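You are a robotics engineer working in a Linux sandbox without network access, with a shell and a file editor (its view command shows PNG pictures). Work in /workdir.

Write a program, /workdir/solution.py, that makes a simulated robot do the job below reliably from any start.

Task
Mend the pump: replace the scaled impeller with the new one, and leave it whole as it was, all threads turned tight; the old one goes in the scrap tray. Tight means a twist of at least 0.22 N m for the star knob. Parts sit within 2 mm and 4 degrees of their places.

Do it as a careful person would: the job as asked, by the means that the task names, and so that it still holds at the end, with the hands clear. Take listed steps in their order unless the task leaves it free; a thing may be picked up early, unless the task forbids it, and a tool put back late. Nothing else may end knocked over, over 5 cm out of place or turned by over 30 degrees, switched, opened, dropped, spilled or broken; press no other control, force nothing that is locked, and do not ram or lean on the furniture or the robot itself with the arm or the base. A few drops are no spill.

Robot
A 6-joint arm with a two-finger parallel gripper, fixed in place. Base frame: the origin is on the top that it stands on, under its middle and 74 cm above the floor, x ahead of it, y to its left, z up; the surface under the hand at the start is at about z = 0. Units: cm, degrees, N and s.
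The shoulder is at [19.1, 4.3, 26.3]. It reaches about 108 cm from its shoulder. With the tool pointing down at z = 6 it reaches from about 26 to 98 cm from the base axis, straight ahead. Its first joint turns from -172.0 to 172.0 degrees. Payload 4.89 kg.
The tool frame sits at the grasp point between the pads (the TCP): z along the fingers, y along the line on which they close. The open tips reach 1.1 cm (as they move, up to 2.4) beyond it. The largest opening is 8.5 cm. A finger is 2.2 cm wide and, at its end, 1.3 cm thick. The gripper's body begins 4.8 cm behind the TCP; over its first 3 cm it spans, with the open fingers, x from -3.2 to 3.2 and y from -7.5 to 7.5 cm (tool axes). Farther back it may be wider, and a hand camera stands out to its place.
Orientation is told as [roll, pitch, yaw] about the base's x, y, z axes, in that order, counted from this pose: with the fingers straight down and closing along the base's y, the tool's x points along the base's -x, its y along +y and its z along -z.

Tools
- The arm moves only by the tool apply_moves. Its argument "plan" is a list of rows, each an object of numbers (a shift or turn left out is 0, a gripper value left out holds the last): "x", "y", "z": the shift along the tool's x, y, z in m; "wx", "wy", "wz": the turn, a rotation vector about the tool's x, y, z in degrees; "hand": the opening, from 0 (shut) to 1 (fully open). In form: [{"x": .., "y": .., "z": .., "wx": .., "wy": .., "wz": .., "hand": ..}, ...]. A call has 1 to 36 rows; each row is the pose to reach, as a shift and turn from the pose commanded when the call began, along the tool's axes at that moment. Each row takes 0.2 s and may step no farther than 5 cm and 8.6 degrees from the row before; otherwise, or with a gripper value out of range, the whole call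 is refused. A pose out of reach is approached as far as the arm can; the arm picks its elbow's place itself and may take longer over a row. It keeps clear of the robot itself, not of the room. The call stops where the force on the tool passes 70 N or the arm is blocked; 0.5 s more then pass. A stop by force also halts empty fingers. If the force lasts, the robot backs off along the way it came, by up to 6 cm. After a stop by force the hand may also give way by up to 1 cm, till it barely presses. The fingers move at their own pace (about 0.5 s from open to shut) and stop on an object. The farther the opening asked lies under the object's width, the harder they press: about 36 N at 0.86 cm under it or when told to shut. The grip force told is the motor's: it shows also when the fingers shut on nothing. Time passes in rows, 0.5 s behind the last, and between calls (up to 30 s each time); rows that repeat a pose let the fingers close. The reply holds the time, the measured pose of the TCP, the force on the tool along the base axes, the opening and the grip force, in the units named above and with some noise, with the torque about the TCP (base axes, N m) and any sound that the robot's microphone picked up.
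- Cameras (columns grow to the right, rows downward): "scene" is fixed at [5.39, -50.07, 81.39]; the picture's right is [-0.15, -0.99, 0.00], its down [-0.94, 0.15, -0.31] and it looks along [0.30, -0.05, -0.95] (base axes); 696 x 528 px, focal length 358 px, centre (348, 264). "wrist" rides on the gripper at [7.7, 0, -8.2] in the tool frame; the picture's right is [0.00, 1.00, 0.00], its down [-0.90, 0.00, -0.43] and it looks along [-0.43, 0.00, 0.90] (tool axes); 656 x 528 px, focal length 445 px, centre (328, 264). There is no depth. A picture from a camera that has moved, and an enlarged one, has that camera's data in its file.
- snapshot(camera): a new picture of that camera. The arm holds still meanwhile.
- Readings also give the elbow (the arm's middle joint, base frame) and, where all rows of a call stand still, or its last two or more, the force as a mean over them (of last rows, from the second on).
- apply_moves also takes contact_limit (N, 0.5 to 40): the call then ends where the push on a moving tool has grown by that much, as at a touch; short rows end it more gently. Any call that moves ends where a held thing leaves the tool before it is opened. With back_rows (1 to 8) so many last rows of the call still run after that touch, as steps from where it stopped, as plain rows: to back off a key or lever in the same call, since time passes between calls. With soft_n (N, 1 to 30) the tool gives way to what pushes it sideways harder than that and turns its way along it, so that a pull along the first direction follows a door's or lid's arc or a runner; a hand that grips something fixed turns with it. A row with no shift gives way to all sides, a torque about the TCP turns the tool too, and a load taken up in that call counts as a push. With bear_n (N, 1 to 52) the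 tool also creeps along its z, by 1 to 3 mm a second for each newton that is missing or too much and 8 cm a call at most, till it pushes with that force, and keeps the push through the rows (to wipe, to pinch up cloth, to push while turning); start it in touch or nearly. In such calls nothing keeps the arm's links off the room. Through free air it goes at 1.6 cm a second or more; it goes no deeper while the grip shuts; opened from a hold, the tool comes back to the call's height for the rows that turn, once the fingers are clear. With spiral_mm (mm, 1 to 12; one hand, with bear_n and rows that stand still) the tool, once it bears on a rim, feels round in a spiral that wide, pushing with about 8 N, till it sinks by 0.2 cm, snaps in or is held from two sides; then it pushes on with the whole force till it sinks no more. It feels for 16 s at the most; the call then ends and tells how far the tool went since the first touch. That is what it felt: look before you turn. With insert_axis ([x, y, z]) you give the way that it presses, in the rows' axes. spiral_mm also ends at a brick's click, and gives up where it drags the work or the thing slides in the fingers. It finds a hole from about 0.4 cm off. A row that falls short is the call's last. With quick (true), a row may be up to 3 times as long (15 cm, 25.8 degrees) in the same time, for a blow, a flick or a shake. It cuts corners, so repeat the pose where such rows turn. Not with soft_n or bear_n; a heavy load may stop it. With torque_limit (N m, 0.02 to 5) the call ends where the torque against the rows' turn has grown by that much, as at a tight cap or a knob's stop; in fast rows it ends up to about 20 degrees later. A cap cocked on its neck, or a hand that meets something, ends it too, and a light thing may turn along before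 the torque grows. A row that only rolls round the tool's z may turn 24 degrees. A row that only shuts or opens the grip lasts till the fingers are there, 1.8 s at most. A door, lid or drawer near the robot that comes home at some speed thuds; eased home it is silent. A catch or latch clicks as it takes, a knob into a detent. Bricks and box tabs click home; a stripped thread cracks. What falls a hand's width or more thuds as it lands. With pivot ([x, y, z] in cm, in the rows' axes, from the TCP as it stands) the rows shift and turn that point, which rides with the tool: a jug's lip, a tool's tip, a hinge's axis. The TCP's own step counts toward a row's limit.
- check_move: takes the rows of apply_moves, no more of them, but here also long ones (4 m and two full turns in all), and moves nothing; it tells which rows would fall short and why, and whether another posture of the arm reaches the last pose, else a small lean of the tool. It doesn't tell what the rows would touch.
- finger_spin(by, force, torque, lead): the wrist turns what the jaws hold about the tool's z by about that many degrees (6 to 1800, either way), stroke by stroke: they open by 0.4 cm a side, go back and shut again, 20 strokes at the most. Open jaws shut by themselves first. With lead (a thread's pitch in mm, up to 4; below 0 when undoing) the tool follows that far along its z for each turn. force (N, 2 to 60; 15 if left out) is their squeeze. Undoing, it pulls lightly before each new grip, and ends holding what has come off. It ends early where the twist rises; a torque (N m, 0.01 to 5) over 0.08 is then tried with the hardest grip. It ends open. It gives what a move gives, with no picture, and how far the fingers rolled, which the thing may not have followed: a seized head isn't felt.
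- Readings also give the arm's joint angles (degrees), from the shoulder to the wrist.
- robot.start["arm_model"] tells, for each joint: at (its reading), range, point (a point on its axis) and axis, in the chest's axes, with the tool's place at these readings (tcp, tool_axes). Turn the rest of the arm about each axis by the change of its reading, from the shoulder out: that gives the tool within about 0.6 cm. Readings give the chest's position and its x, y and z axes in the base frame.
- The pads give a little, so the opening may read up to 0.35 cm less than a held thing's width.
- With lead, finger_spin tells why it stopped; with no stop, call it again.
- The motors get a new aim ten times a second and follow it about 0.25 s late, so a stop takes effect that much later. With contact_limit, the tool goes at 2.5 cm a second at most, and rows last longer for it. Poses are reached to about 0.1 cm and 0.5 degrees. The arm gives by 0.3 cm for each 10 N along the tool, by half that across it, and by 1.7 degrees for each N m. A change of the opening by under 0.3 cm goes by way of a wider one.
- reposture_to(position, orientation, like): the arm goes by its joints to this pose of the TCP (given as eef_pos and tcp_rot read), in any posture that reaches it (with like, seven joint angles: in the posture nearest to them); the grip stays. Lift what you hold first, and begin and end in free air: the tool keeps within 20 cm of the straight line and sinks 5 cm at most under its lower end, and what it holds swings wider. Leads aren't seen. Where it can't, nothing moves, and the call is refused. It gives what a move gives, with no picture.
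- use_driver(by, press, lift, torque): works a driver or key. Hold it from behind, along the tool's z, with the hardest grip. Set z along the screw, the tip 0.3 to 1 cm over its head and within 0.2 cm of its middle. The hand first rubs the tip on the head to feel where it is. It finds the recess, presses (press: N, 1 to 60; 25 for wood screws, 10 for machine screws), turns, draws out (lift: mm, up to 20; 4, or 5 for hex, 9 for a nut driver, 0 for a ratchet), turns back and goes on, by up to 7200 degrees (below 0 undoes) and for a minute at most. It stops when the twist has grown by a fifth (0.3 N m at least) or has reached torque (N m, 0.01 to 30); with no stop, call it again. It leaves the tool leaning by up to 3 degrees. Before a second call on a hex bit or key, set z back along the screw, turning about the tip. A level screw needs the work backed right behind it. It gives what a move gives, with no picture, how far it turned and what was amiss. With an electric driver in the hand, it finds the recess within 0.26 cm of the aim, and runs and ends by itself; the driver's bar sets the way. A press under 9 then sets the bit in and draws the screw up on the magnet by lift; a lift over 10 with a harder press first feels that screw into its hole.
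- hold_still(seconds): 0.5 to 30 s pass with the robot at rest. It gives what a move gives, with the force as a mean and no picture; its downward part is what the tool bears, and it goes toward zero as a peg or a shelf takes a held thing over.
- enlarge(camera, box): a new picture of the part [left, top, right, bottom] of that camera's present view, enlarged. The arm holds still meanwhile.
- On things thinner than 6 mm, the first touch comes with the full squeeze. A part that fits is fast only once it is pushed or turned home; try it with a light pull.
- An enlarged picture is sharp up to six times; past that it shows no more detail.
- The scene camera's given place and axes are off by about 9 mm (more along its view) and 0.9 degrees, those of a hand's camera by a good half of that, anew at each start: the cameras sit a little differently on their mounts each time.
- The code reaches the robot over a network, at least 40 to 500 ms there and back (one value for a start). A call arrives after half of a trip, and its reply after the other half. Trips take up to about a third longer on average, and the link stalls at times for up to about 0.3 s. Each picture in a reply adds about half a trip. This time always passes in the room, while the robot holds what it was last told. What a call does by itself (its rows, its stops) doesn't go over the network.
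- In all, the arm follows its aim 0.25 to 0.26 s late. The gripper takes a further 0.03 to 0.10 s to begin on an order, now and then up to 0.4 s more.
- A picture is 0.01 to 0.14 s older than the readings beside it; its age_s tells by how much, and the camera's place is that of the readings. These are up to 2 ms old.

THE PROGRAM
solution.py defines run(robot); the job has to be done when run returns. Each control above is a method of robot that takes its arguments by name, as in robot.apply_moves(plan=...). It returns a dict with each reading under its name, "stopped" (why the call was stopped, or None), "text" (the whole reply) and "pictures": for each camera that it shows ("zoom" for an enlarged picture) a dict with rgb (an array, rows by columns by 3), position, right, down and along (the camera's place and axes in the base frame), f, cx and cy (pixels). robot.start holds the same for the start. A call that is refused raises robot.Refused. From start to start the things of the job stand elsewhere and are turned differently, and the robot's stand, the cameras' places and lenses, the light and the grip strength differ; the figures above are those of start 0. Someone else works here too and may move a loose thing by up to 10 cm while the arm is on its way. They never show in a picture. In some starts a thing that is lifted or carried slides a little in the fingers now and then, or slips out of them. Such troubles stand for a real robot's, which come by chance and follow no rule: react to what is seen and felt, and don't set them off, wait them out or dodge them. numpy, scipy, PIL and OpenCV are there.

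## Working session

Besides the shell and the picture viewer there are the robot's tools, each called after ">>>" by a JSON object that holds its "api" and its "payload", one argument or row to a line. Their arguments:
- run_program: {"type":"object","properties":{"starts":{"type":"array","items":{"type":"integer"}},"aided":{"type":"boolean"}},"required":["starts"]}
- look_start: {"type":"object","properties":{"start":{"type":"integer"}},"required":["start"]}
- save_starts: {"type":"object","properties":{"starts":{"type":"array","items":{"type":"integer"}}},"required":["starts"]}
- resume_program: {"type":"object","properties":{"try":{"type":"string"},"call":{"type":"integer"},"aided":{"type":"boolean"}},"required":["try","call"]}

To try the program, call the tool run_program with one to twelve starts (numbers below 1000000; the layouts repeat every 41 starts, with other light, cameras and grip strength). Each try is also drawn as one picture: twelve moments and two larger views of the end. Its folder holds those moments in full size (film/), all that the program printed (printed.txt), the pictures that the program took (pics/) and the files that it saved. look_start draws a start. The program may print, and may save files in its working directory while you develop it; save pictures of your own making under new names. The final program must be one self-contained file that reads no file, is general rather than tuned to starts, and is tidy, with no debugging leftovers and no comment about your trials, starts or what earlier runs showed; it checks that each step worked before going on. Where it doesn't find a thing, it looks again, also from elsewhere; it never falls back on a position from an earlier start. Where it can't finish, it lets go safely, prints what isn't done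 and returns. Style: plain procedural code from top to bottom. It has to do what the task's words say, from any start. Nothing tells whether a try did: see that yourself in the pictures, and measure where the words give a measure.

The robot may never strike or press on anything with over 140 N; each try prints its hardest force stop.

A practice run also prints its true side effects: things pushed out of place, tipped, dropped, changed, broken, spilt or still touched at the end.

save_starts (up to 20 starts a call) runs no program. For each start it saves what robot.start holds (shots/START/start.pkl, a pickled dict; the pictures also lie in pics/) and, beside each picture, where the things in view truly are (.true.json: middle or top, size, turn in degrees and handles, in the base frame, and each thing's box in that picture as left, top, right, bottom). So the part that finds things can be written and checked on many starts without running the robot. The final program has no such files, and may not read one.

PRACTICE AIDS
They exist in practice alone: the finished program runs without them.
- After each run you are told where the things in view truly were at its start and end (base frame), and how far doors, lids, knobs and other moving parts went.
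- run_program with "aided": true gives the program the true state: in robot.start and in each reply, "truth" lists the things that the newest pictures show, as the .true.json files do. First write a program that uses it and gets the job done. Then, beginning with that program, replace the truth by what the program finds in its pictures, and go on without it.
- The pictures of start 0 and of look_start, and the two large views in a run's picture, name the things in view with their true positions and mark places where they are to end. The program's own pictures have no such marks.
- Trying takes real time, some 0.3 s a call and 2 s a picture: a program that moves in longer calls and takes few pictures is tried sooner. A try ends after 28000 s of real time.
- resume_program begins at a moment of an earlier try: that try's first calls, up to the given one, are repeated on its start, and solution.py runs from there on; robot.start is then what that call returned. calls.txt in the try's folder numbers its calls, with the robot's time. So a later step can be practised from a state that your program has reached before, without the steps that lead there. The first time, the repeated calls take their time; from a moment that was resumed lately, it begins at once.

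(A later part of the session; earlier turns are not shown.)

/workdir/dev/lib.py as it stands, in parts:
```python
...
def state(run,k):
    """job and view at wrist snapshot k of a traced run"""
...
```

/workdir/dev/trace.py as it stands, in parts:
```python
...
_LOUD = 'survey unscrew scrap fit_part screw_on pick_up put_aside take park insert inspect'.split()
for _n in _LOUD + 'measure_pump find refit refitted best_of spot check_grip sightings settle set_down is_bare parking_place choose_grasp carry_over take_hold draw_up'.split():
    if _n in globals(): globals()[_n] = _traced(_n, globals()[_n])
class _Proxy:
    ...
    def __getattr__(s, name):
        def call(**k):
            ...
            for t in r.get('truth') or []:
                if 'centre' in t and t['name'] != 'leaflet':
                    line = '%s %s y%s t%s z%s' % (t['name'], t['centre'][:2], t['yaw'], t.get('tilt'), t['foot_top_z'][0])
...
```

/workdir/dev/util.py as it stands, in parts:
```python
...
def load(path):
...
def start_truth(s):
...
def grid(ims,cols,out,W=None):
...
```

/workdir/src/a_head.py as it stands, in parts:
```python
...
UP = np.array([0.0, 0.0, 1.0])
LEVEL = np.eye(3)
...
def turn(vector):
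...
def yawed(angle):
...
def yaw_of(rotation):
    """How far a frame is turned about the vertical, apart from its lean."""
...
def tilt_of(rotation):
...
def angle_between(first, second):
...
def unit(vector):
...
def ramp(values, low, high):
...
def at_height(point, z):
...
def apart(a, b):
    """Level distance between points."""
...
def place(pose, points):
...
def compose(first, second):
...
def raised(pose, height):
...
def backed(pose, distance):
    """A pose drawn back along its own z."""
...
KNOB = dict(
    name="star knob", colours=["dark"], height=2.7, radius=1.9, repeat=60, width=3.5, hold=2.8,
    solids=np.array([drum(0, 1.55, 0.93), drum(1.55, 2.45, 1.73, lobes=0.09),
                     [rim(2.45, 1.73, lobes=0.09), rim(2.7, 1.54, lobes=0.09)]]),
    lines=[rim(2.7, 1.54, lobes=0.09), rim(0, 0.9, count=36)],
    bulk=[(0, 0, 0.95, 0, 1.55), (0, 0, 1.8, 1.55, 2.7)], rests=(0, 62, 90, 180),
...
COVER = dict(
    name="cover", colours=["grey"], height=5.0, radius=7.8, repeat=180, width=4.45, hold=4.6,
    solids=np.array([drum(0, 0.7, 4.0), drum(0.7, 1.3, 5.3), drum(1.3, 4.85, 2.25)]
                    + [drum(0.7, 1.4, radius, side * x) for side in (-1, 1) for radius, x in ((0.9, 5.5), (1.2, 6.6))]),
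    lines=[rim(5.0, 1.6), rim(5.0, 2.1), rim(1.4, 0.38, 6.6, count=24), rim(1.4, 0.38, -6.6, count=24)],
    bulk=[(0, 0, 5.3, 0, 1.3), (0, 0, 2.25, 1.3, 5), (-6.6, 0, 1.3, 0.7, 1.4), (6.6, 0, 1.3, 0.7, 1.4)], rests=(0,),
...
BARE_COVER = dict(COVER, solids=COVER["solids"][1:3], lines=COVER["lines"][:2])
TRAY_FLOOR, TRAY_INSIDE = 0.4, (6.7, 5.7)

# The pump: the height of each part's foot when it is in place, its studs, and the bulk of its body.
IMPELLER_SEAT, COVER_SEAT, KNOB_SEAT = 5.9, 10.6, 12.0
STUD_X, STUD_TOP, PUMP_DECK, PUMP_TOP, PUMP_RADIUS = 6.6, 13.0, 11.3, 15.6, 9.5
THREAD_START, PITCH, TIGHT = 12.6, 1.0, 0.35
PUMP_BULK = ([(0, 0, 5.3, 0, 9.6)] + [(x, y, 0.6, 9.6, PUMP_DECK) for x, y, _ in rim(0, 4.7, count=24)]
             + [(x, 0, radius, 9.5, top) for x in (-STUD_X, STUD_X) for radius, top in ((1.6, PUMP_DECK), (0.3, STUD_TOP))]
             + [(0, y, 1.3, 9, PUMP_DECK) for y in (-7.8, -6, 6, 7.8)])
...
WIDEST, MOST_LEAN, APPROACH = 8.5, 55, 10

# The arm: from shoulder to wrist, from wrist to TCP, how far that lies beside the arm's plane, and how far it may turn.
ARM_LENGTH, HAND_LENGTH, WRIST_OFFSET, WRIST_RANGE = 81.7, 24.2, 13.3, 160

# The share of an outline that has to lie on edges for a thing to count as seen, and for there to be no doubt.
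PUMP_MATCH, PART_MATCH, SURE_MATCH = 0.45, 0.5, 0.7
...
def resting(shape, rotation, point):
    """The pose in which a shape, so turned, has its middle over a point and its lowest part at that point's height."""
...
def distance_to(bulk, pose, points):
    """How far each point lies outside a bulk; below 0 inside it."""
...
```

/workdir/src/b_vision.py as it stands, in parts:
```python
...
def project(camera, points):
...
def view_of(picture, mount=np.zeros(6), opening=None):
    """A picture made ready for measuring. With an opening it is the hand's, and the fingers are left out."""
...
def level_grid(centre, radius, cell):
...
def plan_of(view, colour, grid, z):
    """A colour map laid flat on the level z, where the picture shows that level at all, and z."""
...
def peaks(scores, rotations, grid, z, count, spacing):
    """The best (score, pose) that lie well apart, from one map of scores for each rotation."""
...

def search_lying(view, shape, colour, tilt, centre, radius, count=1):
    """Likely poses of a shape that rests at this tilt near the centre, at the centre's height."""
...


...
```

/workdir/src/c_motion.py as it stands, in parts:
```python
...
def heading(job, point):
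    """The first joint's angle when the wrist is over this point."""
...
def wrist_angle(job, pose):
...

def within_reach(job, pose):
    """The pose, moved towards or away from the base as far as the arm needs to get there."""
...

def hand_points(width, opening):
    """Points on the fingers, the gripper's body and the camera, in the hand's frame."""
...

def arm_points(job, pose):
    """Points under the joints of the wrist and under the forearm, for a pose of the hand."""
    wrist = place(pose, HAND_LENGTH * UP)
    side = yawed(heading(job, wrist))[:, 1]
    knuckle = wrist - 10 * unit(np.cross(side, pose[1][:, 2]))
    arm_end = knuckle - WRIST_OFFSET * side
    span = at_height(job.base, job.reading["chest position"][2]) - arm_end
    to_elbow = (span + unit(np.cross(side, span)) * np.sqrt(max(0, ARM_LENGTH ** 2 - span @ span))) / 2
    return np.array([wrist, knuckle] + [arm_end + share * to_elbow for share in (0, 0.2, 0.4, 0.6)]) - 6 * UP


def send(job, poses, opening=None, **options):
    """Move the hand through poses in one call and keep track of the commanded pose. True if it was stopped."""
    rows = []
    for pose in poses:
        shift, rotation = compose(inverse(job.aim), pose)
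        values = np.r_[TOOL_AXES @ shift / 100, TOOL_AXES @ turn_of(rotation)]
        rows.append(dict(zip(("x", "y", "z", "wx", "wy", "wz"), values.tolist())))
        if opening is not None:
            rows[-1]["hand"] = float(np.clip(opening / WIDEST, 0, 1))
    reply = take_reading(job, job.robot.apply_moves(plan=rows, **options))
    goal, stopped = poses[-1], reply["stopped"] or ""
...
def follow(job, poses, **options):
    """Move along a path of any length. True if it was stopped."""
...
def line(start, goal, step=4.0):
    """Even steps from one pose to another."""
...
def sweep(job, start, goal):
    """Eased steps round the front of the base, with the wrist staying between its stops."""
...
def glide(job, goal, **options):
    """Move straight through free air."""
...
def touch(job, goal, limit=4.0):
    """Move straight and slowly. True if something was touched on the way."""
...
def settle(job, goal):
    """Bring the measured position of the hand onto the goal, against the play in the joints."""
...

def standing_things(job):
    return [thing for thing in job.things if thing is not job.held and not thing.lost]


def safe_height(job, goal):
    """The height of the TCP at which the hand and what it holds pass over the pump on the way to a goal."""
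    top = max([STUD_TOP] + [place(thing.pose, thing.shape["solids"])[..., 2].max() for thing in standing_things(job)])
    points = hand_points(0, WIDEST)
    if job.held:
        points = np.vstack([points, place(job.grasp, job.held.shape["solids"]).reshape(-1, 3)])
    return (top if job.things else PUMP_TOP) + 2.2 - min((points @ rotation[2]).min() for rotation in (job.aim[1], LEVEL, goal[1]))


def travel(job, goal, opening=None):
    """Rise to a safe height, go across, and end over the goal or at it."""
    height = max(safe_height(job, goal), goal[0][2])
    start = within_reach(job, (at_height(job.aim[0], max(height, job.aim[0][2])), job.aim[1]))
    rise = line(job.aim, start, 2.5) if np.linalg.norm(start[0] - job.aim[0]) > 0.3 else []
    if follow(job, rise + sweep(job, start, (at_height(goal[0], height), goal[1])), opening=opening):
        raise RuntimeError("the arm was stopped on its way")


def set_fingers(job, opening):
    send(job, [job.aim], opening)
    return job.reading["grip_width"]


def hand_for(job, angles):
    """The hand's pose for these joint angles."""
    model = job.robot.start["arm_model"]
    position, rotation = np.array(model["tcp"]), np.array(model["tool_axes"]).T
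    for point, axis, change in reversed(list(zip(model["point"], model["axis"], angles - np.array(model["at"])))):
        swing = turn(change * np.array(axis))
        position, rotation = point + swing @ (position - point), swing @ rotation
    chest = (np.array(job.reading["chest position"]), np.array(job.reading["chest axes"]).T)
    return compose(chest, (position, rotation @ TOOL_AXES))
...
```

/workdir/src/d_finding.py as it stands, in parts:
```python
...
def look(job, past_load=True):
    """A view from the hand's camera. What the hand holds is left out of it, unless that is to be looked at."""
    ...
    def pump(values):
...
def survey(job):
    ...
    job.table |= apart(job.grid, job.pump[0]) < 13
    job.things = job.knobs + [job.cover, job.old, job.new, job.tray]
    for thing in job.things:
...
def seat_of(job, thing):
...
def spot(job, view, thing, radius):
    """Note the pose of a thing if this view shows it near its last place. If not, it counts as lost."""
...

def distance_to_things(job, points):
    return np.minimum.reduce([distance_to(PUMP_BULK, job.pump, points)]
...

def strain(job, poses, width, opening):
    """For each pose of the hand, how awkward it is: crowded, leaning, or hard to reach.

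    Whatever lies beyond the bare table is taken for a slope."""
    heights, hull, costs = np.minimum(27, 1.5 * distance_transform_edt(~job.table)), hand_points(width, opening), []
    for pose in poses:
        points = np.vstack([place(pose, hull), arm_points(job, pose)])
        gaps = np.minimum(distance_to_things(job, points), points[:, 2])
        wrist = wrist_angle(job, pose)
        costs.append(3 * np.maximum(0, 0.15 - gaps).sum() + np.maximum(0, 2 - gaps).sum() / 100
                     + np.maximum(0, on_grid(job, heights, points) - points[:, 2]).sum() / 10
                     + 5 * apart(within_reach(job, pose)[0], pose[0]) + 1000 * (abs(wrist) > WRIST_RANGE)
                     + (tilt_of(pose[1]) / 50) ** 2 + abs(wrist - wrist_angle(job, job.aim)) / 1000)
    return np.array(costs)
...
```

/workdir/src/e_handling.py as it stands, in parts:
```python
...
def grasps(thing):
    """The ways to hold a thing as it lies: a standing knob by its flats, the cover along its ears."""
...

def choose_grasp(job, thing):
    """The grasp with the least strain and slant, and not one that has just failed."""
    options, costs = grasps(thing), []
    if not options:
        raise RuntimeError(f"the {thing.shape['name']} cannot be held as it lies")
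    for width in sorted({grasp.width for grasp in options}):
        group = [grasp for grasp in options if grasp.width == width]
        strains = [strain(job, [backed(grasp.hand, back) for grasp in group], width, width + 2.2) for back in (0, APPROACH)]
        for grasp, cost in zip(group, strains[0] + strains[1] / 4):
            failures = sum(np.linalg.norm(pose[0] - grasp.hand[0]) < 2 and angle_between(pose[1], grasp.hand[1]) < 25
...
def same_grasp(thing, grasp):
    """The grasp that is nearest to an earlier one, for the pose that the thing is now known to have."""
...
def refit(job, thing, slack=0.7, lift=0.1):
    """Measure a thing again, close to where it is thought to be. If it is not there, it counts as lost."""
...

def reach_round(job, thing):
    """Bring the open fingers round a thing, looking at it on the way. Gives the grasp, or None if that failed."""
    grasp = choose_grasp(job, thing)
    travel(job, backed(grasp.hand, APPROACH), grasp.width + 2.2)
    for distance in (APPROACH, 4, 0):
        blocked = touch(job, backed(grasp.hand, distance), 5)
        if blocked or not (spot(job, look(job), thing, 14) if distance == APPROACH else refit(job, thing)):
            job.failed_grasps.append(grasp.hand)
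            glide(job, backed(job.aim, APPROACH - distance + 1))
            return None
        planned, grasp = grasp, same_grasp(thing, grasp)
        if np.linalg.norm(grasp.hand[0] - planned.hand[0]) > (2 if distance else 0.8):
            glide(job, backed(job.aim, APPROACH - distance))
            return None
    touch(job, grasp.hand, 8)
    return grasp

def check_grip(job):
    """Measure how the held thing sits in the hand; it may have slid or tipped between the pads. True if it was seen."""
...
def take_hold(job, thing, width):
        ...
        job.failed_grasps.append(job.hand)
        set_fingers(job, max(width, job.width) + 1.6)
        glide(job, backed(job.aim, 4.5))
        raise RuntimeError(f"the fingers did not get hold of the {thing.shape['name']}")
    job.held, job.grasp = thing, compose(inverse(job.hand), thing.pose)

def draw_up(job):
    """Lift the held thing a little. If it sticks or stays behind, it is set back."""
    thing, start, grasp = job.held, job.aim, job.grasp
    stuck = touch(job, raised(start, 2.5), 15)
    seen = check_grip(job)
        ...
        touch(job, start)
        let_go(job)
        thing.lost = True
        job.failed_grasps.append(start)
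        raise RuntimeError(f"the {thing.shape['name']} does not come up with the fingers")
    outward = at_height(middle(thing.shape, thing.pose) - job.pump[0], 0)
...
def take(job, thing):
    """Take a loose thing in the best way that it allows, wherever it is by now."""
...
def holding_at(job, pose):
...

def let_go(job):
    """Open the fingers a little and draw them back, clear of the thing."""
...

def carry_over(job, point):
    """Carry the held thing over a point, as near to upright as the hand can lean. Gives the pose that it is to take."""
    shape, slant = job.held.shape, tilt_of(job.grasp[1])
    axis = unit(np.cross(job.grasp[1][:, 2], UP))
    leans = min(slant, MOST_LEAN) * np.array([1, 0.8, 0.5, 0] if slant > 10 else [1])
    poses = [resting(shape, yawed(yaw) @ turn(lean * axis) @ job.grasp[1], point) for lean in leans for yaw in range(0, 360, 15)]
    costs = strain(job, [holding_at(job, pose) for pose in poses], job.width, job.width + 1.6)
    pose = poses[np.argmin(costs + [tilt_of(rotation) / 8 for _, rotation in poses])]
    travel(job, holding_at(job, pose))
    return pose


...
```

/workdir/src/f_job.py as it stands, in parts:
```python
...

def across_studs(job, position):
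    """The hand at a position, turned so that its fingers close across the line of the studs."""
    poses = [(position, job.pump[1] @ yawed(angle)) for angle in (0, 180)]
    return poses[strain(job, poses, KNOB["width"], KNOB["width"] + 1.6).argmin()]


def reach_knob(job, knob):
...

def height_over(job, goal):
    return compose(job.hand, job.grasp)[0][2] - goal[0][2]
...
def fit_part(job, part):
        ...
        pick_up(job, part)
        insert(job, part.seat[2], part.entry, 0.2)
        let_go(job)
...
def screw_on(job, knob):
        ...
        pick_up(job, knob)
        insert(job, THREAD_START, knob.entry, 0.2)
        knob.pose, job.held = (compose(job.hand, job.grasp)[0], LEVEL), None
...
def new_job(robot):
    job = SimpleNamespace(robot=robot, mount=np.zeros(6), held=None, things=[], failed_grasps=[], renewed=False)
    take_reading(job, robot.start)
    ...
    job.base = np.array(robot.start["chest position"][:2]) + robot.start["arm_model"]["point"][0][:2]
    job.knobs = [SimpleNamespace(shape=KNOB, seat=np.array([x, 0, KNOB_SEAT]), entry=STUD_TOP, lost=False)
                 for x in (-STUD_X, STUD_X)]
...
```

View /tmp/m.png

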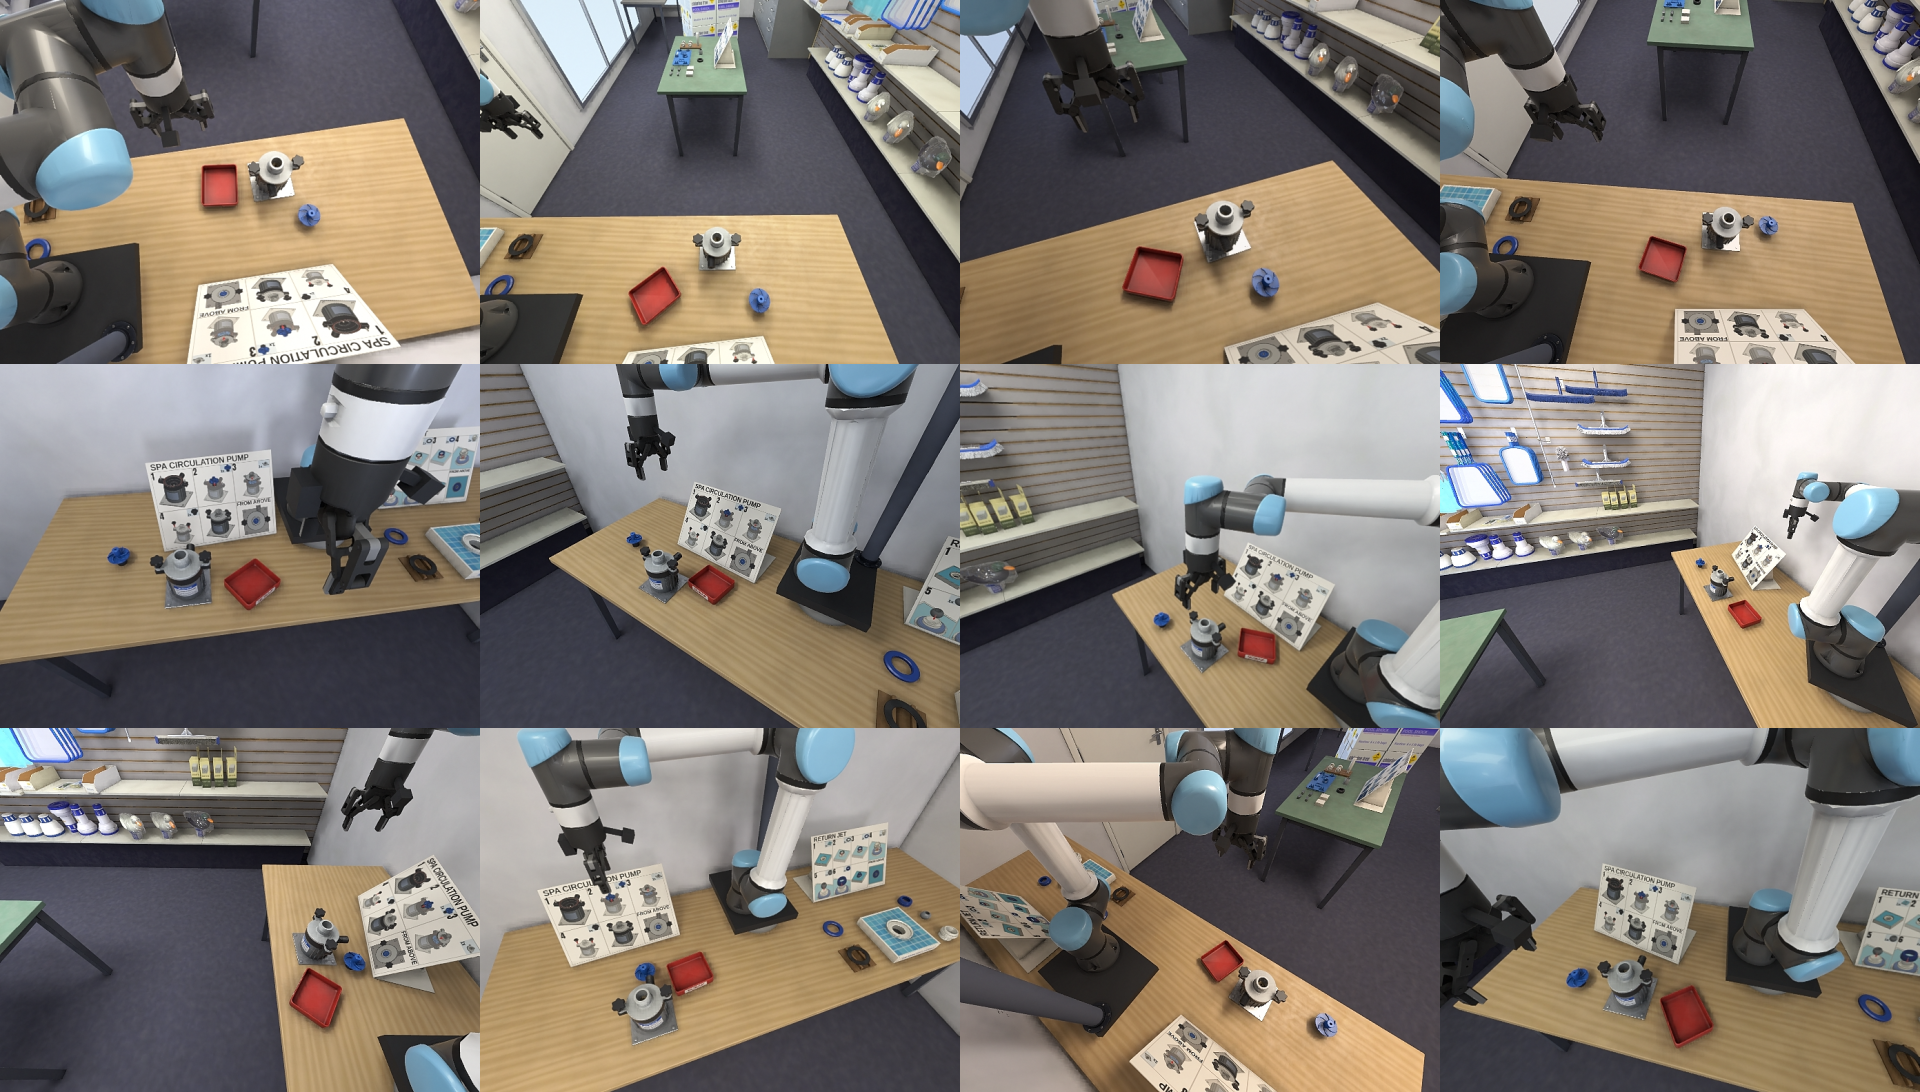

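```bash
cd /workdir && ls runs | tr '\n' ' '; echo; ls runs/016_start54/pics | head -30 | tr '\n' ' '; cat > dev/t11.py <<'E'
import sys; sys.path.insert(0,'/workdir/dev')
from lib import *
ims=[]
for run in ('016_start54','016_start0','016_start50','016_start70'):
    for k in (1,2,3,4):
        job,view=state(run,k)
        im=view['picture']['rgb'].copy()
        for t in (job.truth or []):
            if t['name']=='leaflet':
                pose=(at_height(np.array(t['centre']),0),yawed(t['yaw']))
                for a,b in (([-21,-9.65,0],[21,-9.65,0]),([-21,-9.65,0],[-21,3.9,26.5]),([21,-9.65,0],[21,3.9,26.5]),([-21,9.65,0],[21,9.65,0]),([-21,3.9,26.5],[21,3.9,26.5])):
                    P=place(pose,np.linspace(a,b,30))
                    for q in project(view,P): cv2.circle(im,tuple(np.round(q).astype(int)),2,(255,0,0),-1)
        ims.append(im)
grid(ims,4,'/tmp/m.png',W=480)
E
python dev/t11.py
```

```text
003_start1 004_start12 005_start12 006_start12 007_start12 008_start12 009_start13 009_start18 009_start27 009_start29 009_start31 009_start33 009_start38 009_start7 010_start0 010_start31 010_start33 010_start7 011_start0 011_start27 011_start7 012_start0 012_start27 012_start31 012_start7 013_start31 013_start7 014_start0 014_start27 014_start31 014_start7 015_start0 015_start12 015_start42 015_start43 015_start44 015_start45 015_start50 015_start51 015_start54 015_start55 015_start70 015_start74 016_start0 016_start50 016_start54 016_start70 
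000_scene.json 000_scene.png 000_wrist.json 000_wrist.png 001_scene.json 001_scene.png 002_zoom.json 002_zoom.png 003_zoom.json 003_zoom.png 005_zoom.json 005_zoom.png 009_wrist.json 009_wrist.png 012_wrist.json 012_wrist.png 014_wrist.json 014_wrist.png 017_wrist.json 017_wrist.png 019_wrist.json 019_wrist.png 023_wrist.json 023_wrist.png 027_wrist.json 027_wrist.png 030_wrist.json 030_wrist.png 032_wrist.json 032_wrist.png 
```

View /tmp/m.png

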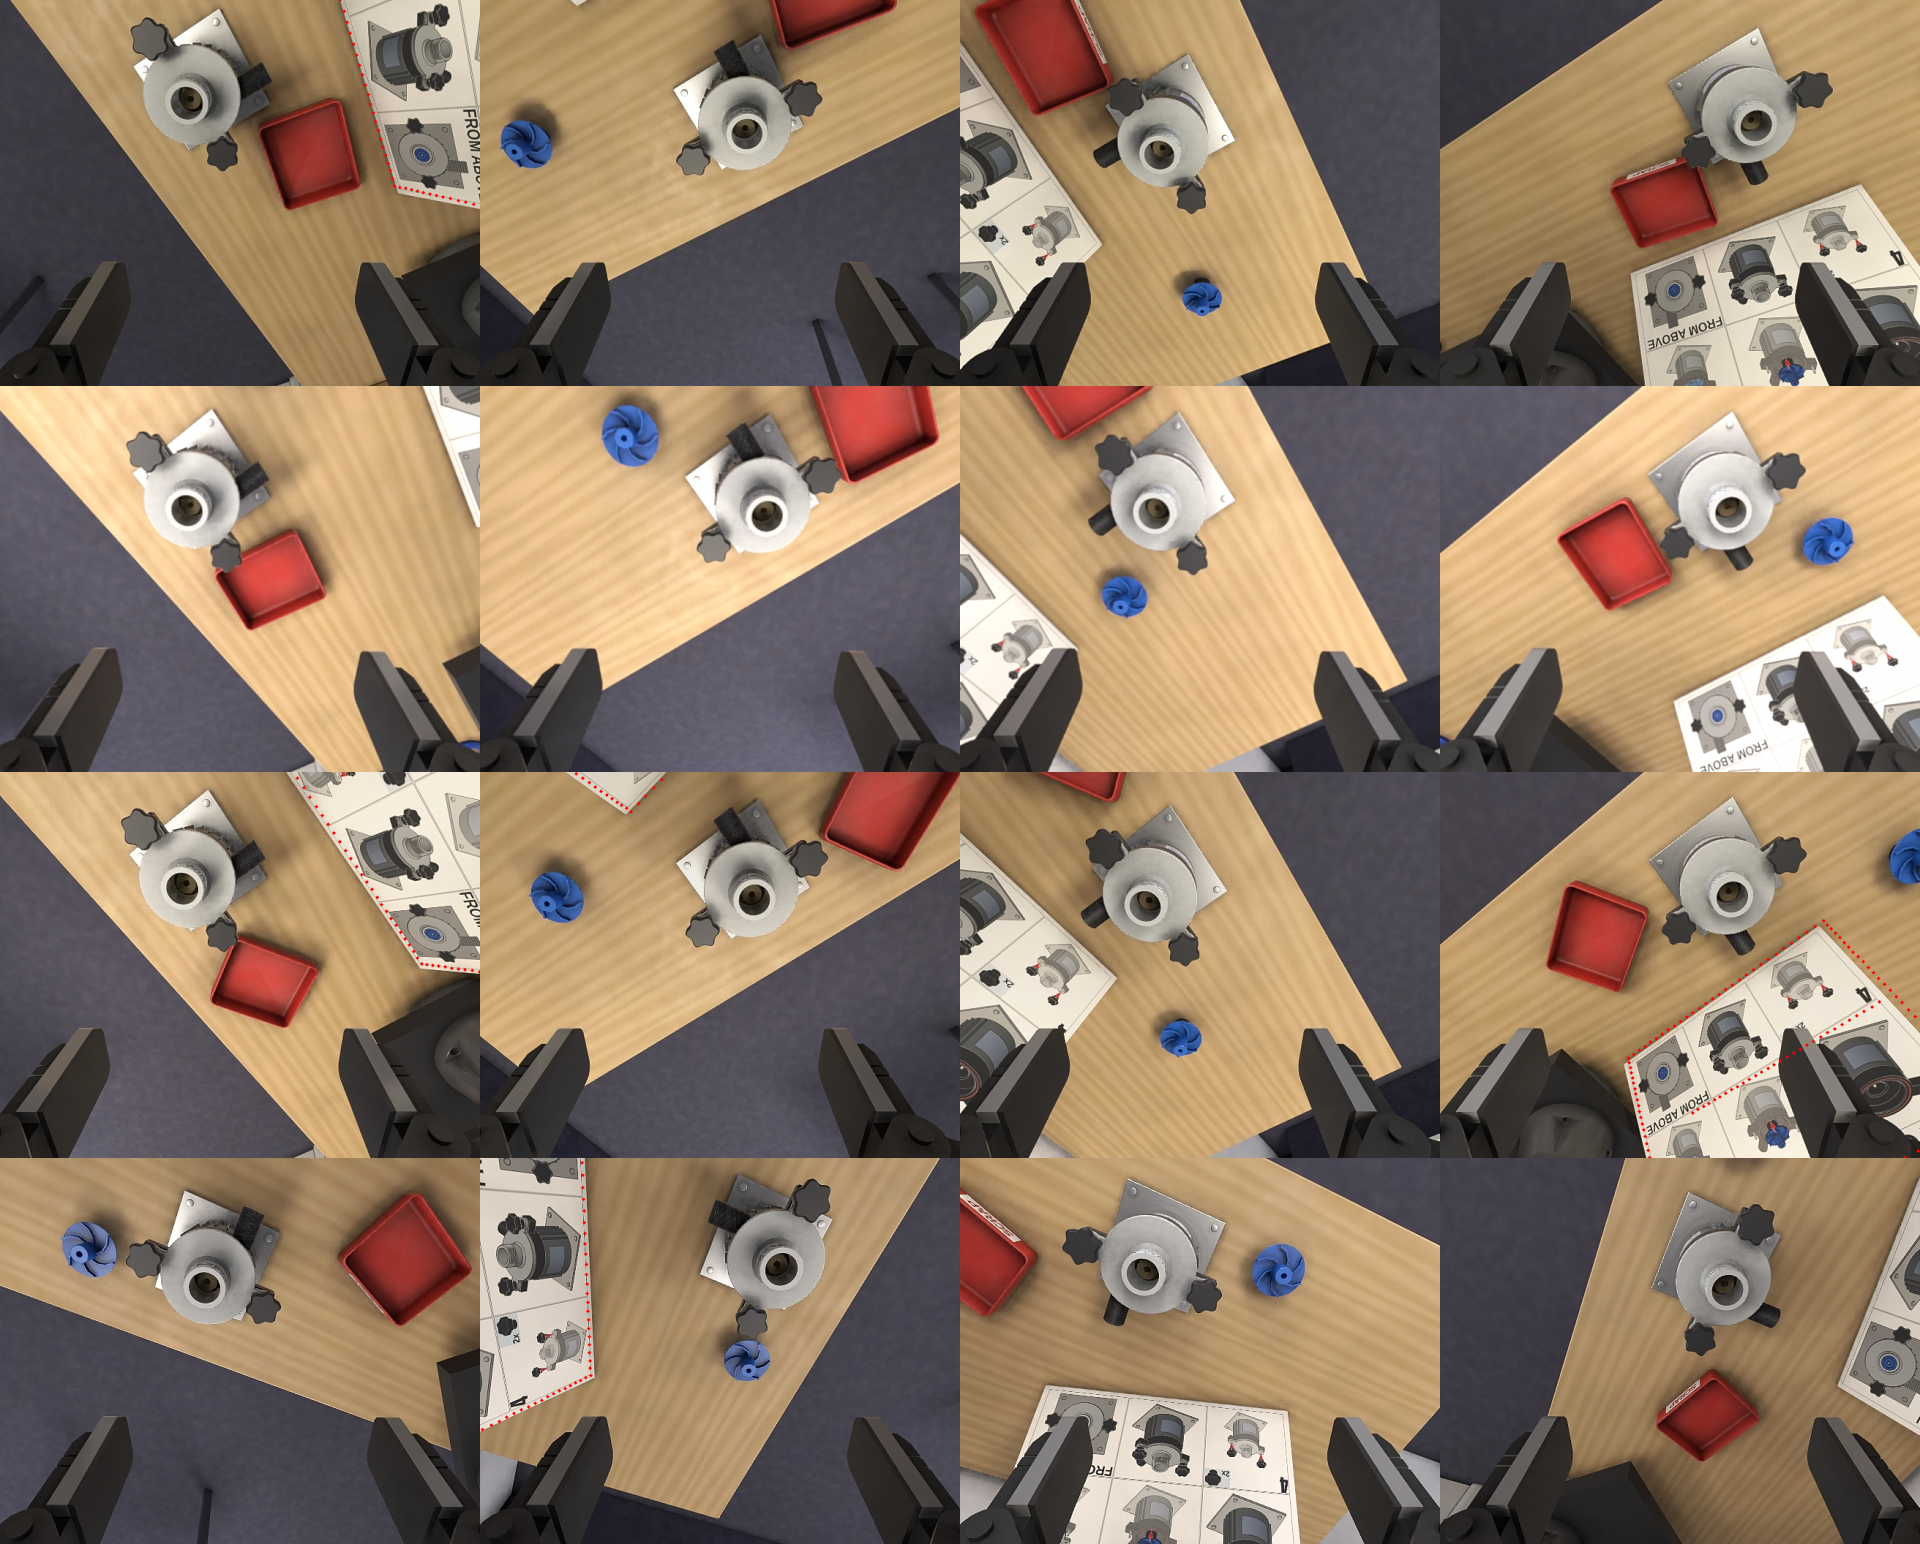

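```bash
cd /workdir && python - <<'E'
import re
def sub(f,a,b,n=1):
    s=open(f).read(); assert s.count(a)>=1,(f,a); open(f,'w').write(s.replace(a,b) if n==0 else s.replace(a,b,n))
sub('src/a_head.py','''TRAY_FLOOR, TRAY_INSIDE = 0.4, (6.7, 5.7)
''','''TRAY_FLOOR, TRAY_INSIDE = 0.4, (6.7, 5.7)

# The leaflet leans back on its stand; its frame lies in the middle of its lower edge.
LEAFLET_WIDTH = 42
LEAFLET_BULK = [(x, y, 1.5, 0, min(26.5, 2 * y)) for x in np.arange(-20, 21, 2.5) for y in np.arange(1.5, 19, 2.5)]
''')
sub('src/b_vision.py','''def search_lying(''','''def search_leaflet(views, grid):
    """The (score, pose) of the leaflet's lower edge: paper behind it, and wood before it and at both its ends."""
    contrast, seen = np.sum([plan_of(view, view["grey"] - view["wood"], grid, 0)[:2] for view in views], axis=0)
    rotations, scores = [yawed(yaw) for yaw in range(0, 360, 3)], []
    for rotation in rotations:
        along, behind, _ = np.moveaxis(level_grid((0, 0), LEAFLET_WIDTH / 2 + 5, 1.0) @ rotation, 2, 0)
        sheet = (abs(along) < LEAFLET_WIDTH / 2) & (abs(behind - 1.5) < 1.5)
        border = (abs(along) < LEAFLET_WIDTH / 2 + 4) & (abs(behind) < 3) & ~sheet
        scores.append(cv2.filter2D(contrast / np.maximum(seen, 1), -1, sheet / sheet.sum() - border / border.sum()))
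    return peaks(np.array(scores) / 2, rotations, grid, 0, 1, 1)[0]


def search_lying(''')
E
cat > dev/t12.py <<'E'
import sys,time; sys.path.insert(0,'/workdir/dev')
from lib import *
for run in sorted(glob.glob('runs/01[56]*')):
    run=os.path.basename(run); s=int(run.split('start')[1])
    fs=[f for f in sorted(glob.glob(f'/workdir/runs/{run}/pics/*wrist.png'),key=lambda f:int(os.path.basename(f).split('_')[0]))][1:5]
    views=[view_of(load(f),np.zeros(6),8.5) for f in fs]
    T={t['name']:t for t in start_truth(s)}
    g=level_grid(T['pump cover']['centre'],60,1.0); t=time.time()
    sc,pose=search_leaflet(views,g)
    L=T.get('leaflet')
    print(run,'%.2f'%sc,place(pose,[0,9.65,0]),round(yaw_of(pose[1])),L and (L['centre'],L['yaw']),'%.2fs'%(time.time()-t))
E
python dev/t12.py
```

```text
015_start0 0.88 [-10.14 -57.49   0.  ] 87 None 0.25s
015_start12 0.89 [64.01 -6.1   0.  ] -174 None 0.23s
015_start42 0.84 [ -1.1  -66.01   0.  ] 96 ([-0.6, -67.7, 13.3], 96.0) 0.23s
015_start43 0.84 [ -8.2  -59.01   0.  ] 96 None 0.23s
015_start44 0.74 [ -9.2  -77.99   0.  ] 84 None 0.23s
015_start45 0.88 [ -4.1  -71.01   0.  ] 96 None 0.23s
015_start50 0.76 [36.51 -7.14  0.  ] -177 None 0.24s
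015_start51 0.84 [38.01 -3.1   0.  ] -174 None 0.24s
015_start54 0.76 [45.99 -5.1   0.  ] 174 ([45.3, -4.1, 13.3], 175.0) 0.23s
015_start55 0.86 [54.51 -7.14  0.  ] -177 ([56.2, -7.3, 13.3], -177.0) 0.24s
015_start70 0.80 [ 25.82 -77.2    0.  ] 153 None 0.26s
015_start74 0.91 [ 44.41 -58.66   0.  ] 123 ([44.4, -58.2, 13.3], 122.0) 0.23s
016_start0 0.88 [-10.14 -57.49   0.  ] 87 None 0.24s
016_start50 0.76 [36.51 -7.14  0.  ] -177 None 0.23s
016_start54 0.75 [45.99 -5.1   0.  ] 174 ([45.3, -4.1, 13.3], 175.0) 0.24s
016_start70 0.80 [ 25.38 -76.96   0.  ] 150 None 0.25s
```

```bash
cd /workdir && cat > dev/ed.py <<'E'
def sub(f,a,b):
    f='/workdir/src/'+f; s=open(f).read(); assert s.count(a)==1,(f,s.count(a),a); open(f,'w').write(s.replace(a,b))
def fn(f,name,new):
    """replace a top-level function"""
    import re
    f='/workdir/src/'+f; s=open(f).read()
    m=re.search(r'^def %s\(.*?(?=^\n\n(?:def |# -)|\Z)'%name,s,re.S|re.M); assert m,name
    s=s[:m.start()]+(new.strip('\n')+'\n' if new.strip() else '')+s[m.end():]
    if not new.strip(): s=s.replace('\n\n\n\n\n','\n\n\n')
    open(f,'w').write(s)
E
python - <<'E'
import sys; sys.path.insert(0,'dev')
from ed import *
sub('a_head.py','for x in np.arange(-20, 21, 2.5) for y','for x in np.arange(-21, 22, 3.0) for y')
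sub('a_head.py','''# The arm: from shoulder to wrist, from wrist to TCP, how far that lies beside the arm's plane, and how far it may turn.
ARM_LENGTH, HAND_LENGTH, WRIST_OFFSET, WRIST_RANGE = 81.7, 24.2, 13.3, 160
''','''# The arm: its reach from the shoulder to the forearm's end, and the room that its links need.
# The wrist: its steps from there sideways, ahead and down to the TCP, and how far it may turn.
ARM_LENGTH, ARM_RADIUS = 81.0, 7.0
WRIST_OFFSET, WRIST_LENGTH, HAND_LENGTH, WRIST_RANGE = 13.3, 10.0, 24.2, 160
''')
fn('c_motion.py','within_reach','''
def arm_points(job, pose):
    """For a pose of the hand: points along the middle of the arm, from the forearm's end to the elbow and the hand."""
    wrist = place(pose, HAND_LENGTH * UP)
    side = yawed(heading(job, wrist))[:, 1]
    knuckle = wrist - WRIST_LENGTH * unit(np.cross(side, pose[1][:, 2]))
    arm_end = knuckle - WRIST_OFFSET * side
    span = job.shoulder - arm_end
    elbow = arm_end + (span + unit(np.cross(side, span)) * np.sqrt(max(0, ARM_LENGTH ** 2 - span @ span))) / 2
    return np.vstack([np.linspace(arm_end, elbow, 9), np.linspace(arm_end - 4 * side, knuckle, 4),
                      np.linspace(knuckle, wrist, 3)])


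def within_reach(job, pose):
    """The pose, moved towards or away from the base as far as the arm needs to get there."""
    x, y, z = place(pose, HAND_LENGTH * UP) - at_height(job.base, HAND_LENGTH)
    nearest = 24 + 17 * ramp(np.degrees(np.arctan2(y, x)), 45, 58) * ramp(z, 5, 28)
    span = arm_points(job, pose)[0] - job.shoulder
    spare = np.sqrt(max(0, ARM_LENGTH ** 2 - span[2] ** 2)) - np.hypot(*span[:2])
    return pose[0] + unit(np.array([x, y, 0])) * np.clip(0, nearest - np.hypot(x, y), spare), pose[1]
''')
s=open('src/c_motion.py').read()
a=s.index('def arm_points(job, pose):\n    """Points under'); b=s.index('def send(')
s=s[:a]+'''def standing_things(job):
    return [thing for thing in job.things if thing is not job.held and not thing.lost]


def gaps_of(job, pose, hull):
    """How far the points of a hull on the hand, and those of the arm, stay from the table and from all that is on it."""
    points = np.vstack([place(pose, hull), arm_points(job, pose)])
    bulks = job.fixtures + [(thing.shape["bulk"], thing.pose) for thing in standing_things(job)]
    gaps = np.minimum.reduce([points[:, 2]] + [distance_to(bulk, where, points) for bulk, where in bulks])
    return gaps - ARM_RADIUS * (np.arange(len(points)) >= len(hull))


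'''+s[b:]
a=s.rindex('def standing_things(job):'); b=s.index('def set_fingers(')
s=s[:a]+'''def travel(job, goal, opening=None):
    """Rise till the arm, the hand and its load pass over everything, go across, and end over the goal or at it."""
    hull = hand_points(0, WIDEST)
    if job.held:
        hull = np.vstack([hull, place(job.grasp, job.held.shape["solids"][:, :, ::6]).reshape(-1, 3)])
    tops = [place(thing.pose, thing.shape["solids"])[..., 2].max() for thing in standing_things(job)]
    hang = -min((hull @ rotation[2]).min() for rotation in (job.aim[1], LEVEL, goal[1]))
    for height in max(max(tops + [STUD_TOP]) + hang + 2.2, goal[0][2]) + np.arange(0, 21, 4):
        start = within_reach(job, (at_height(job.aim[0], max(height, job.aim[0][2])), job.aim[1]))
        across = sweep(job, start, (at_height(goal[0], height), goal[1]))
        if all(gaps_of(job, pose, hull).min() > 1 for pose in across):
            break
    rise = line(job.aim, start, 2.5) if np.linalg.norm(start[0] - job.aim[0]) > 0.3 else []
    if follow(job, rise + across, opening=opening):
        raise RuntimeError("the arm was stopped on its way")


def back_off(job, distance=4.5):
    glide(job, within_reach(job, backed(job.aim, distance)))


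'''+s[b:]
open('src/c_motion.py','w').write(s)
fn('d_finding.py','distance_to_things','')
fn('d_finding.py','strain','''
def strain(job, poses, width, opening):
    """For each pose of the hand, how awkward it is: crowded, leaning, hard to reach, or tried in vain before."""
    hull, costs = hand_points(width, opening), []
    for pose in poses:
        gaps, wrist = gaps_of(job, pose, hull), wrist_angle(job, pose)
        failures = sum(np.linalg.norm(tried[0] - pose[0]) < 2 and angle_between(tried[1], pose[1]) < 25
                       for tried in job.tried)
        costs.append(3 * np.maximum(0, 0.15 - gaps).sum() + np.maximum(0, 2 - gaps).sum() / 100 + failures
                     + 5 * apart(within_reach(job, pose)[0], pose[0]) + 1000 * (abs(wrist) > WRIST_RANGE)
                     + (tilt_of(pose[1]) / 50) ** 2 + abs(wrist - wrist_angle(job, job.aim)) / 1000)
    return np.array(costs)
''')
sub('d_finding.py','''    job.things = job.knobs''','''    score, leaflet = search_leaflet(views, job.grid)
    job.fixtures = [(PUMP_BULK, job.pump)] + ([(LEAFLET_BULK, leaflet)] if score > PART_MATCH else [])
    job.things = job.knobs''')
sub('f_job.py','things=[], failed_grasps=[], renewed=False)','things=[], fixtures=[], tried=[], renewed=False)')
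sub('f_job.py','''    job.knobs = [Simple''','''    job.shoulder = at_height(job.base, robot.start["chest position"][2])
    job.knobs = [Simple''')
E
grep -n "failed_grasps\|backed(job.aim" src/*.py; grep -n "PUMP_TOP" src/*.py
```

```text
src/c_motion.py:161:    glide(job, within_reach(job, backed(job.aim, distance)))
src/e_handling.py:30:                           for pose in job.failed_grasps)
src/e_handling.py:57:            job.failed_grasps.append(grasp.hand)
src/e_handling.py:58:            glide(job, backed(job.aim, APPROACH - distance + 1))
src/e_handling.py:62:            glide(job, backed(job.aim, APPROACH - distance))
src/e_handling.py:94:        job.failed_grasps.append(job.hand)
src/e_handling.py:96:        glide(job, backed(job.aim, 4.5))
src/e_handling.py:110:        job.failed_grasps.append(start)
src/e_handling.py:142:    glide(job, backed(job.aim, 4.5))
src/f_job.py:40:        glide(job, backed(job.aim, 4.5))
src/a_head.py:149:STUD_X, STUD_TOP, PUMP_DECK, PUMP_TOP, PUMP_RADIUS = 6.6, 13.0, 11.3, 15.6, 9.5
src/d_finding.py:57:    marks = np.array([[0, 0, PUMP_TOP]] + [[x, 0, KNOB_SEAT + KNOB["height"]] for x in (-STUD_X, STUD_X)])
```

```bash
cd /workdir && python - <<'E'
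import sys; sys.path.insert(0,'dev')
from ed import *
sub('a_head.py','''# The leaflet leans back on its stand; its frame lies in the middle of its lower edge.
LEAFLET_WIDTH = 42
LEAFLET_BULK = [(x, y, 1.5, 0, min(26.5, 2 * y)) for x in np.arange(-21, 22, 3.0) for y in np.arange(1.5, 19, 2.5)]
''','''# The leaflet leans back on its stand, with the wall behind it. Its frame lies in the middle of its lower edge.
LEAFLET_WIDTH = 42
LEAFLET_BULK = [(x, y, 1.5, 0, min(26.5, 2 * y)) for x in np.arange(-21, 22, 3.0) for y in np.arange(1.5, 19, 2.5)]
WALL_BULK = [(0, 526, 500, 0, 200)]
''')
sub('d_finding.py','[(LEAFLET_BULK, leaflet)]','[(LEAFLET_BULK + WALL_BULK, leaflet)]')
fn('d_finding.py','strain','''
def strain(job, poses, width, opening):
    """For each pose of the hand, how awkward it is: crowded, leaning, hard to reach, or tried in vain before."""
    hull = hand_points(width, opening)

    def cramped(pose):
        gaps = gaps_of(job, pose, hull)
        return (3 * np.maximum(0, 0.15 - gaps).sum() + np.maximum(0, 2 - gaps).sum() / 100
                + 5 * apart(within_reach(job, pose)[0], pose[0]) + 1000 * (abs(wrist_angle(job, pose)) > WRIST_RANGE))

    return np.array([cramped(pose) + cramped(backed(pose, APPROACH)) / 4 + (tilt_of(pose[1]) / 50) ** 2
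                     + abs(wrist_angle(job, pose) - wrist_angle(job, job.aim)) / 1000
                     + sum(np.linalg.norm(tried[0] - pose[0]) < 2 and angle_between(tried[1], pose[1]) < 25
                           for tried in job.tried) for pose in poses])
''')
fn('e_handling.py','choose_grasp','''
def choose_grasp(job, thing):
    """The grasp with the least strain and slant."""
    options = grasps(thing)
    if not options:
        raise RuntimeError(f"the {thing.shape['name']} cannot be held as it lies")
    return min(options, key=lambda grasp: strain(job, grasp.hand, grasp.width, grasp.width + 2.2)
               + abs(grasp.slant) / 35 + 0.7 * (grasp.slant != 0))
''')
fn('d_finding.py','strain','''
def strain(job, pose, width, opening):
    """How awkward a pose of the hand is, and the way to it: crowded, leaning, hard to reach, or tried in vain before."""
    hull, wrist = hand_points(width, opening), wrist_angle(job, pose)
    cost = (tilt_of(pose[1]) / 50) ** 2 + abs(wrist - wrist_angle(job, job.aim)) / 1000 + 1000 * (abs(wrist) > WRIST_RANGE)
    for weight, near in ((1, pose), (0.25, backed(pose, APPROACH))):
        gaps = gaps_of(job, near, hull)
        cost += weight * (3 * np.maximum(0, 0.15 - gaps).sum() + np.maximum(0, 2 - gaps).sum() / 100
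                          + 5 * apart(within_reach(job, near)[0], near[0]))
    return cost + sum(np.linalg.norm(tried[0] - pose[0]) < 2 and angle_between(tried[1], pose[1]) < 25
                      for tried in job.tried)
''')
fn('e_handling.py','reach_round','''
def reach_round(job, thing):
    """Bring the open fingers round a thing, looking at it on the way. Gives the grasp, or None if that failed."""
    grasp = choose_grasp(job, thing)
    job.tried.append(grasp.hand)
    travel(job, backed(grasp.hand, APPROACH), grasp.width + 2.2)
    for distance in (APPROACH, 4, 0):
        blocked = touch(job, within_reach(job, backed(grasp.hand, distance)), 5)
        seen = not blocked and (spot(job, look(job), thing, 14) if distance == APPROACH else refit(job, thing))
        planned, grasp = grasp, same_grasp(thing, grasp)
        if not seen or np.linalg.norm(grasp.hand[0] - planned.hand[0]) > (2 if distance else 0.8):
            back_off(job, APPROACH - distance + blocked)
            return None
    touch(job, grasp.hand, 8)
    return grasp
''')
sub('e_handling.py','''        job.failed_grasps.append(job.hand)
        set_fingers(job, max(width, job.width) + 1.6)
        glide(job, backed(job.aim, 4.5))
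''','''        set_fingers(job, max(width, job.width) + 1.6)
        back_off(job)
''')
sub('e_handling.py','''        job.failed_grasps.append(start)
''','')
sub('e_handling.py','''            draw_up(job)
            return
''','''            draw_up(job)
            job.tried.clear()
            return
''')
sub('e_handling.py','''    glide(job, backed(job.aim, 4.5))
''','''    back_off(job)
''')
fn('e_handling.py','carry_over','''
def carry_over(job, point):
    """Carry the held thing over a point, as near to upright as the hand can lean. Gives the pose that it is to take."""
    slant, axis = tilt_of(job.grasp[1]), unit(np.cross(job.grasp[1][:, 2], UP))
    poses = [resting(job.held.shape, yawed(yaw) @ turn(share * min(slant, MOST_LEAN) * axis) @ job.grasp[1], point)
             for share in ((1, 0.8, 0.5, 0) if slant > 10 else (1,)) for yaw in range(0, 360, 15)]
    goal = min(poses, key=lambda pose: strain_holding(job, pose) + tilt_of(pose[1]) / 8)
    job.tried.append(holding_at(job, goal))
    travel(job, holding_at(job, goal))
    return goal
''')
sub('e_handling.py','''def let_go(job):''','''def strain_holding(job, pose):
    return strain(job, holding_at(job, pose), job.width, job.width + 1.6)


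def let_go(job):''')
sub('e_handling.py','''    let_go(job)
    spot(job, look(job), thing, 8)
''','''    let_go(job)
    job.tried.clear()
    spot(job, look(job), thing, 8)
''')
sub('f_job.py','''        glide(job, backed(job.aim, 4.5))
''','''        back_off(job)
''')
fn('f_job.py','across_studs','''
def across_studs(job, position):
    """The hand at a position, turned so that its fingers close across the line of the studs."""
    return min(((position, job.pump[1] @ yawed(angle)) for angle in (0, 180)),
               key=lambda pose: strain(job, pose, KNOB["width"], KNOB["width"] + 1.6))
''')
fn('f_job.py','insert','''
def insert(job, foot, entry):
    """Set the held part down over its seat till its foot is at this height. It meets its guide when the foot is at entry."""
    part = job.held
    position = at_height(seat_of(job, part)[0], foot)
    if part.shape is COVER:
        goal = min(((position, job.pump[1] @ yawed(angle)) for angle in (0, 180)), key=lambda pose: strain_holding(job, pose))
    else:
        goal = (position, yawed(yaw_of(across_studs(job, position + part.shape["hold"] * UP)[1] @ job.grasp[1])))
    above = holding_at(job, raised(goal, entry - foot + 0.3))
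    travel(job, above)
    if touch(job, above) and not (check_grip(job) and foot_height(job) < entry + 0.4):
        raise RuntimeError(f"something is in the way of the {part.shape['name']}")
    settle(job, holding_at(job, raised(goal, entry - foot + 0.3)))
    for push in (4, 12):
        touch(job, raised(job.aim, foot - foot_height(job) - 0.8), push)
        if foot_height(job) < foot + 0.2 or check_grip(job) and foot_height(job) < foot + 0.2:
            return
    send(job, [job.aim] * 3, bear_n=10, spiral_mm=4)
    job.aim = job.hand
    if foot_height(job) > foot + 0.2:
        raise RuntimeError(f"the {part.shape['name']} does not go into its place")
''')
fn('f_job.py','height_over','''
def foot_height(job):
    return compose(job.hand, job.grasp)[0][2]
''')
sub('f_job.py','insert(job, part.seat[2], part.entry, 0.2)','insert(job, part.seat[2], part.entry)')
sub('f_job.py','insert(job, THREAD_START, knob.entry, 0.2)','insert(job, THREAD_START, knob.entry)')
E
sed -i "s/ and t\['name'\] != 'leaflet'//" dev/trace.py
cat > dev/t13.py <<'E'
import sys,time; sys.path.insert(0,'/workdir/dev')
from lib import *
job,view=state('016_start54',25)
job.shoulder=at_height(job.base,26.3); job.tried=[]
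job.fixtures=[(PUMP_BULK,job.pump),(LEAFLET_BULK+WALL_BULK,(np.array([45.3+.8,-4.1+9.6,0]),yawed(175)))]
spot(job,view,job.new,5); print(job.new.pose[0])
t=time.time(); g=choose_grasp(job,job.new); print(time.time()-t, g.hand[0],g.hand[1][:,2],g.slant, len(grasps(job.new)))
for g in sorted(grasps(job.new),key=lambda g:strain(job,g.hand,g.width,g.width+2.2)+abs(g.slant)/35)[:8]: print(g.hand[0],g.hand[1][:,2],g.slant,strain(job,g.hand,g.width,g.width+2.2))
# reach model against logged shortfalls
for p,r in (([72.47,24.08,4.58],[0.2,54.6,45.2]),([71.38,22.17,9.76],[0,54.8,30.3]),([70.58,21.74,18.01],[-0.1,54.6,30.3])):
    pose=(np.array(p),Rotation.from_euler('xyz',r,degrees=True).as_matrix()); print(np.linalg.norm(arm_points(job,pose)[0]-job.shoulder), within_reach(job,pose)[0]-pose[0])
E
python dev/t13.py; dev/build.sh
```

```text
[79.02 25.16  5.22]
0.20503568649291992 [79.94 26.42  5.13] [-0.16  0.77  0.62] 115 41
[79.94 26.42  5.13] [-0.16  0.77  0.62] 115 1.5511037497141869
[79.67 26.2   5.25] [-0.35  0.62  0.71] 130 1.364429593932875
[79.46 24.99  5.42] [-0.5  -0.25  0.83] 160 8.451526503388592
[79.38 25.46  5.42] [-0.55  0.09  0.83] 160 18.601400254957824
[79.43 25.93  5.3 ] [-0.52  0.42  0.74] 145 22.399707006070592
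[79.37 24.8   5.29] [-0.56 -0.39  0.73] 160 50.68510463008719
[79.24 25.62  5.29] [-0.65  0.2   0.73] 160 59.455769431273666
[79.65 24.56  5.3 ] [-0.36 -0.56  0.74] 145 77.52808734431068
81.66502943516666 [-0.6  -0.28  0.  ]
81.70689353968537 [-0.66 -0.26  0.  ]
81.6874038840514 [-0.65 -0.25  0.  ]
```

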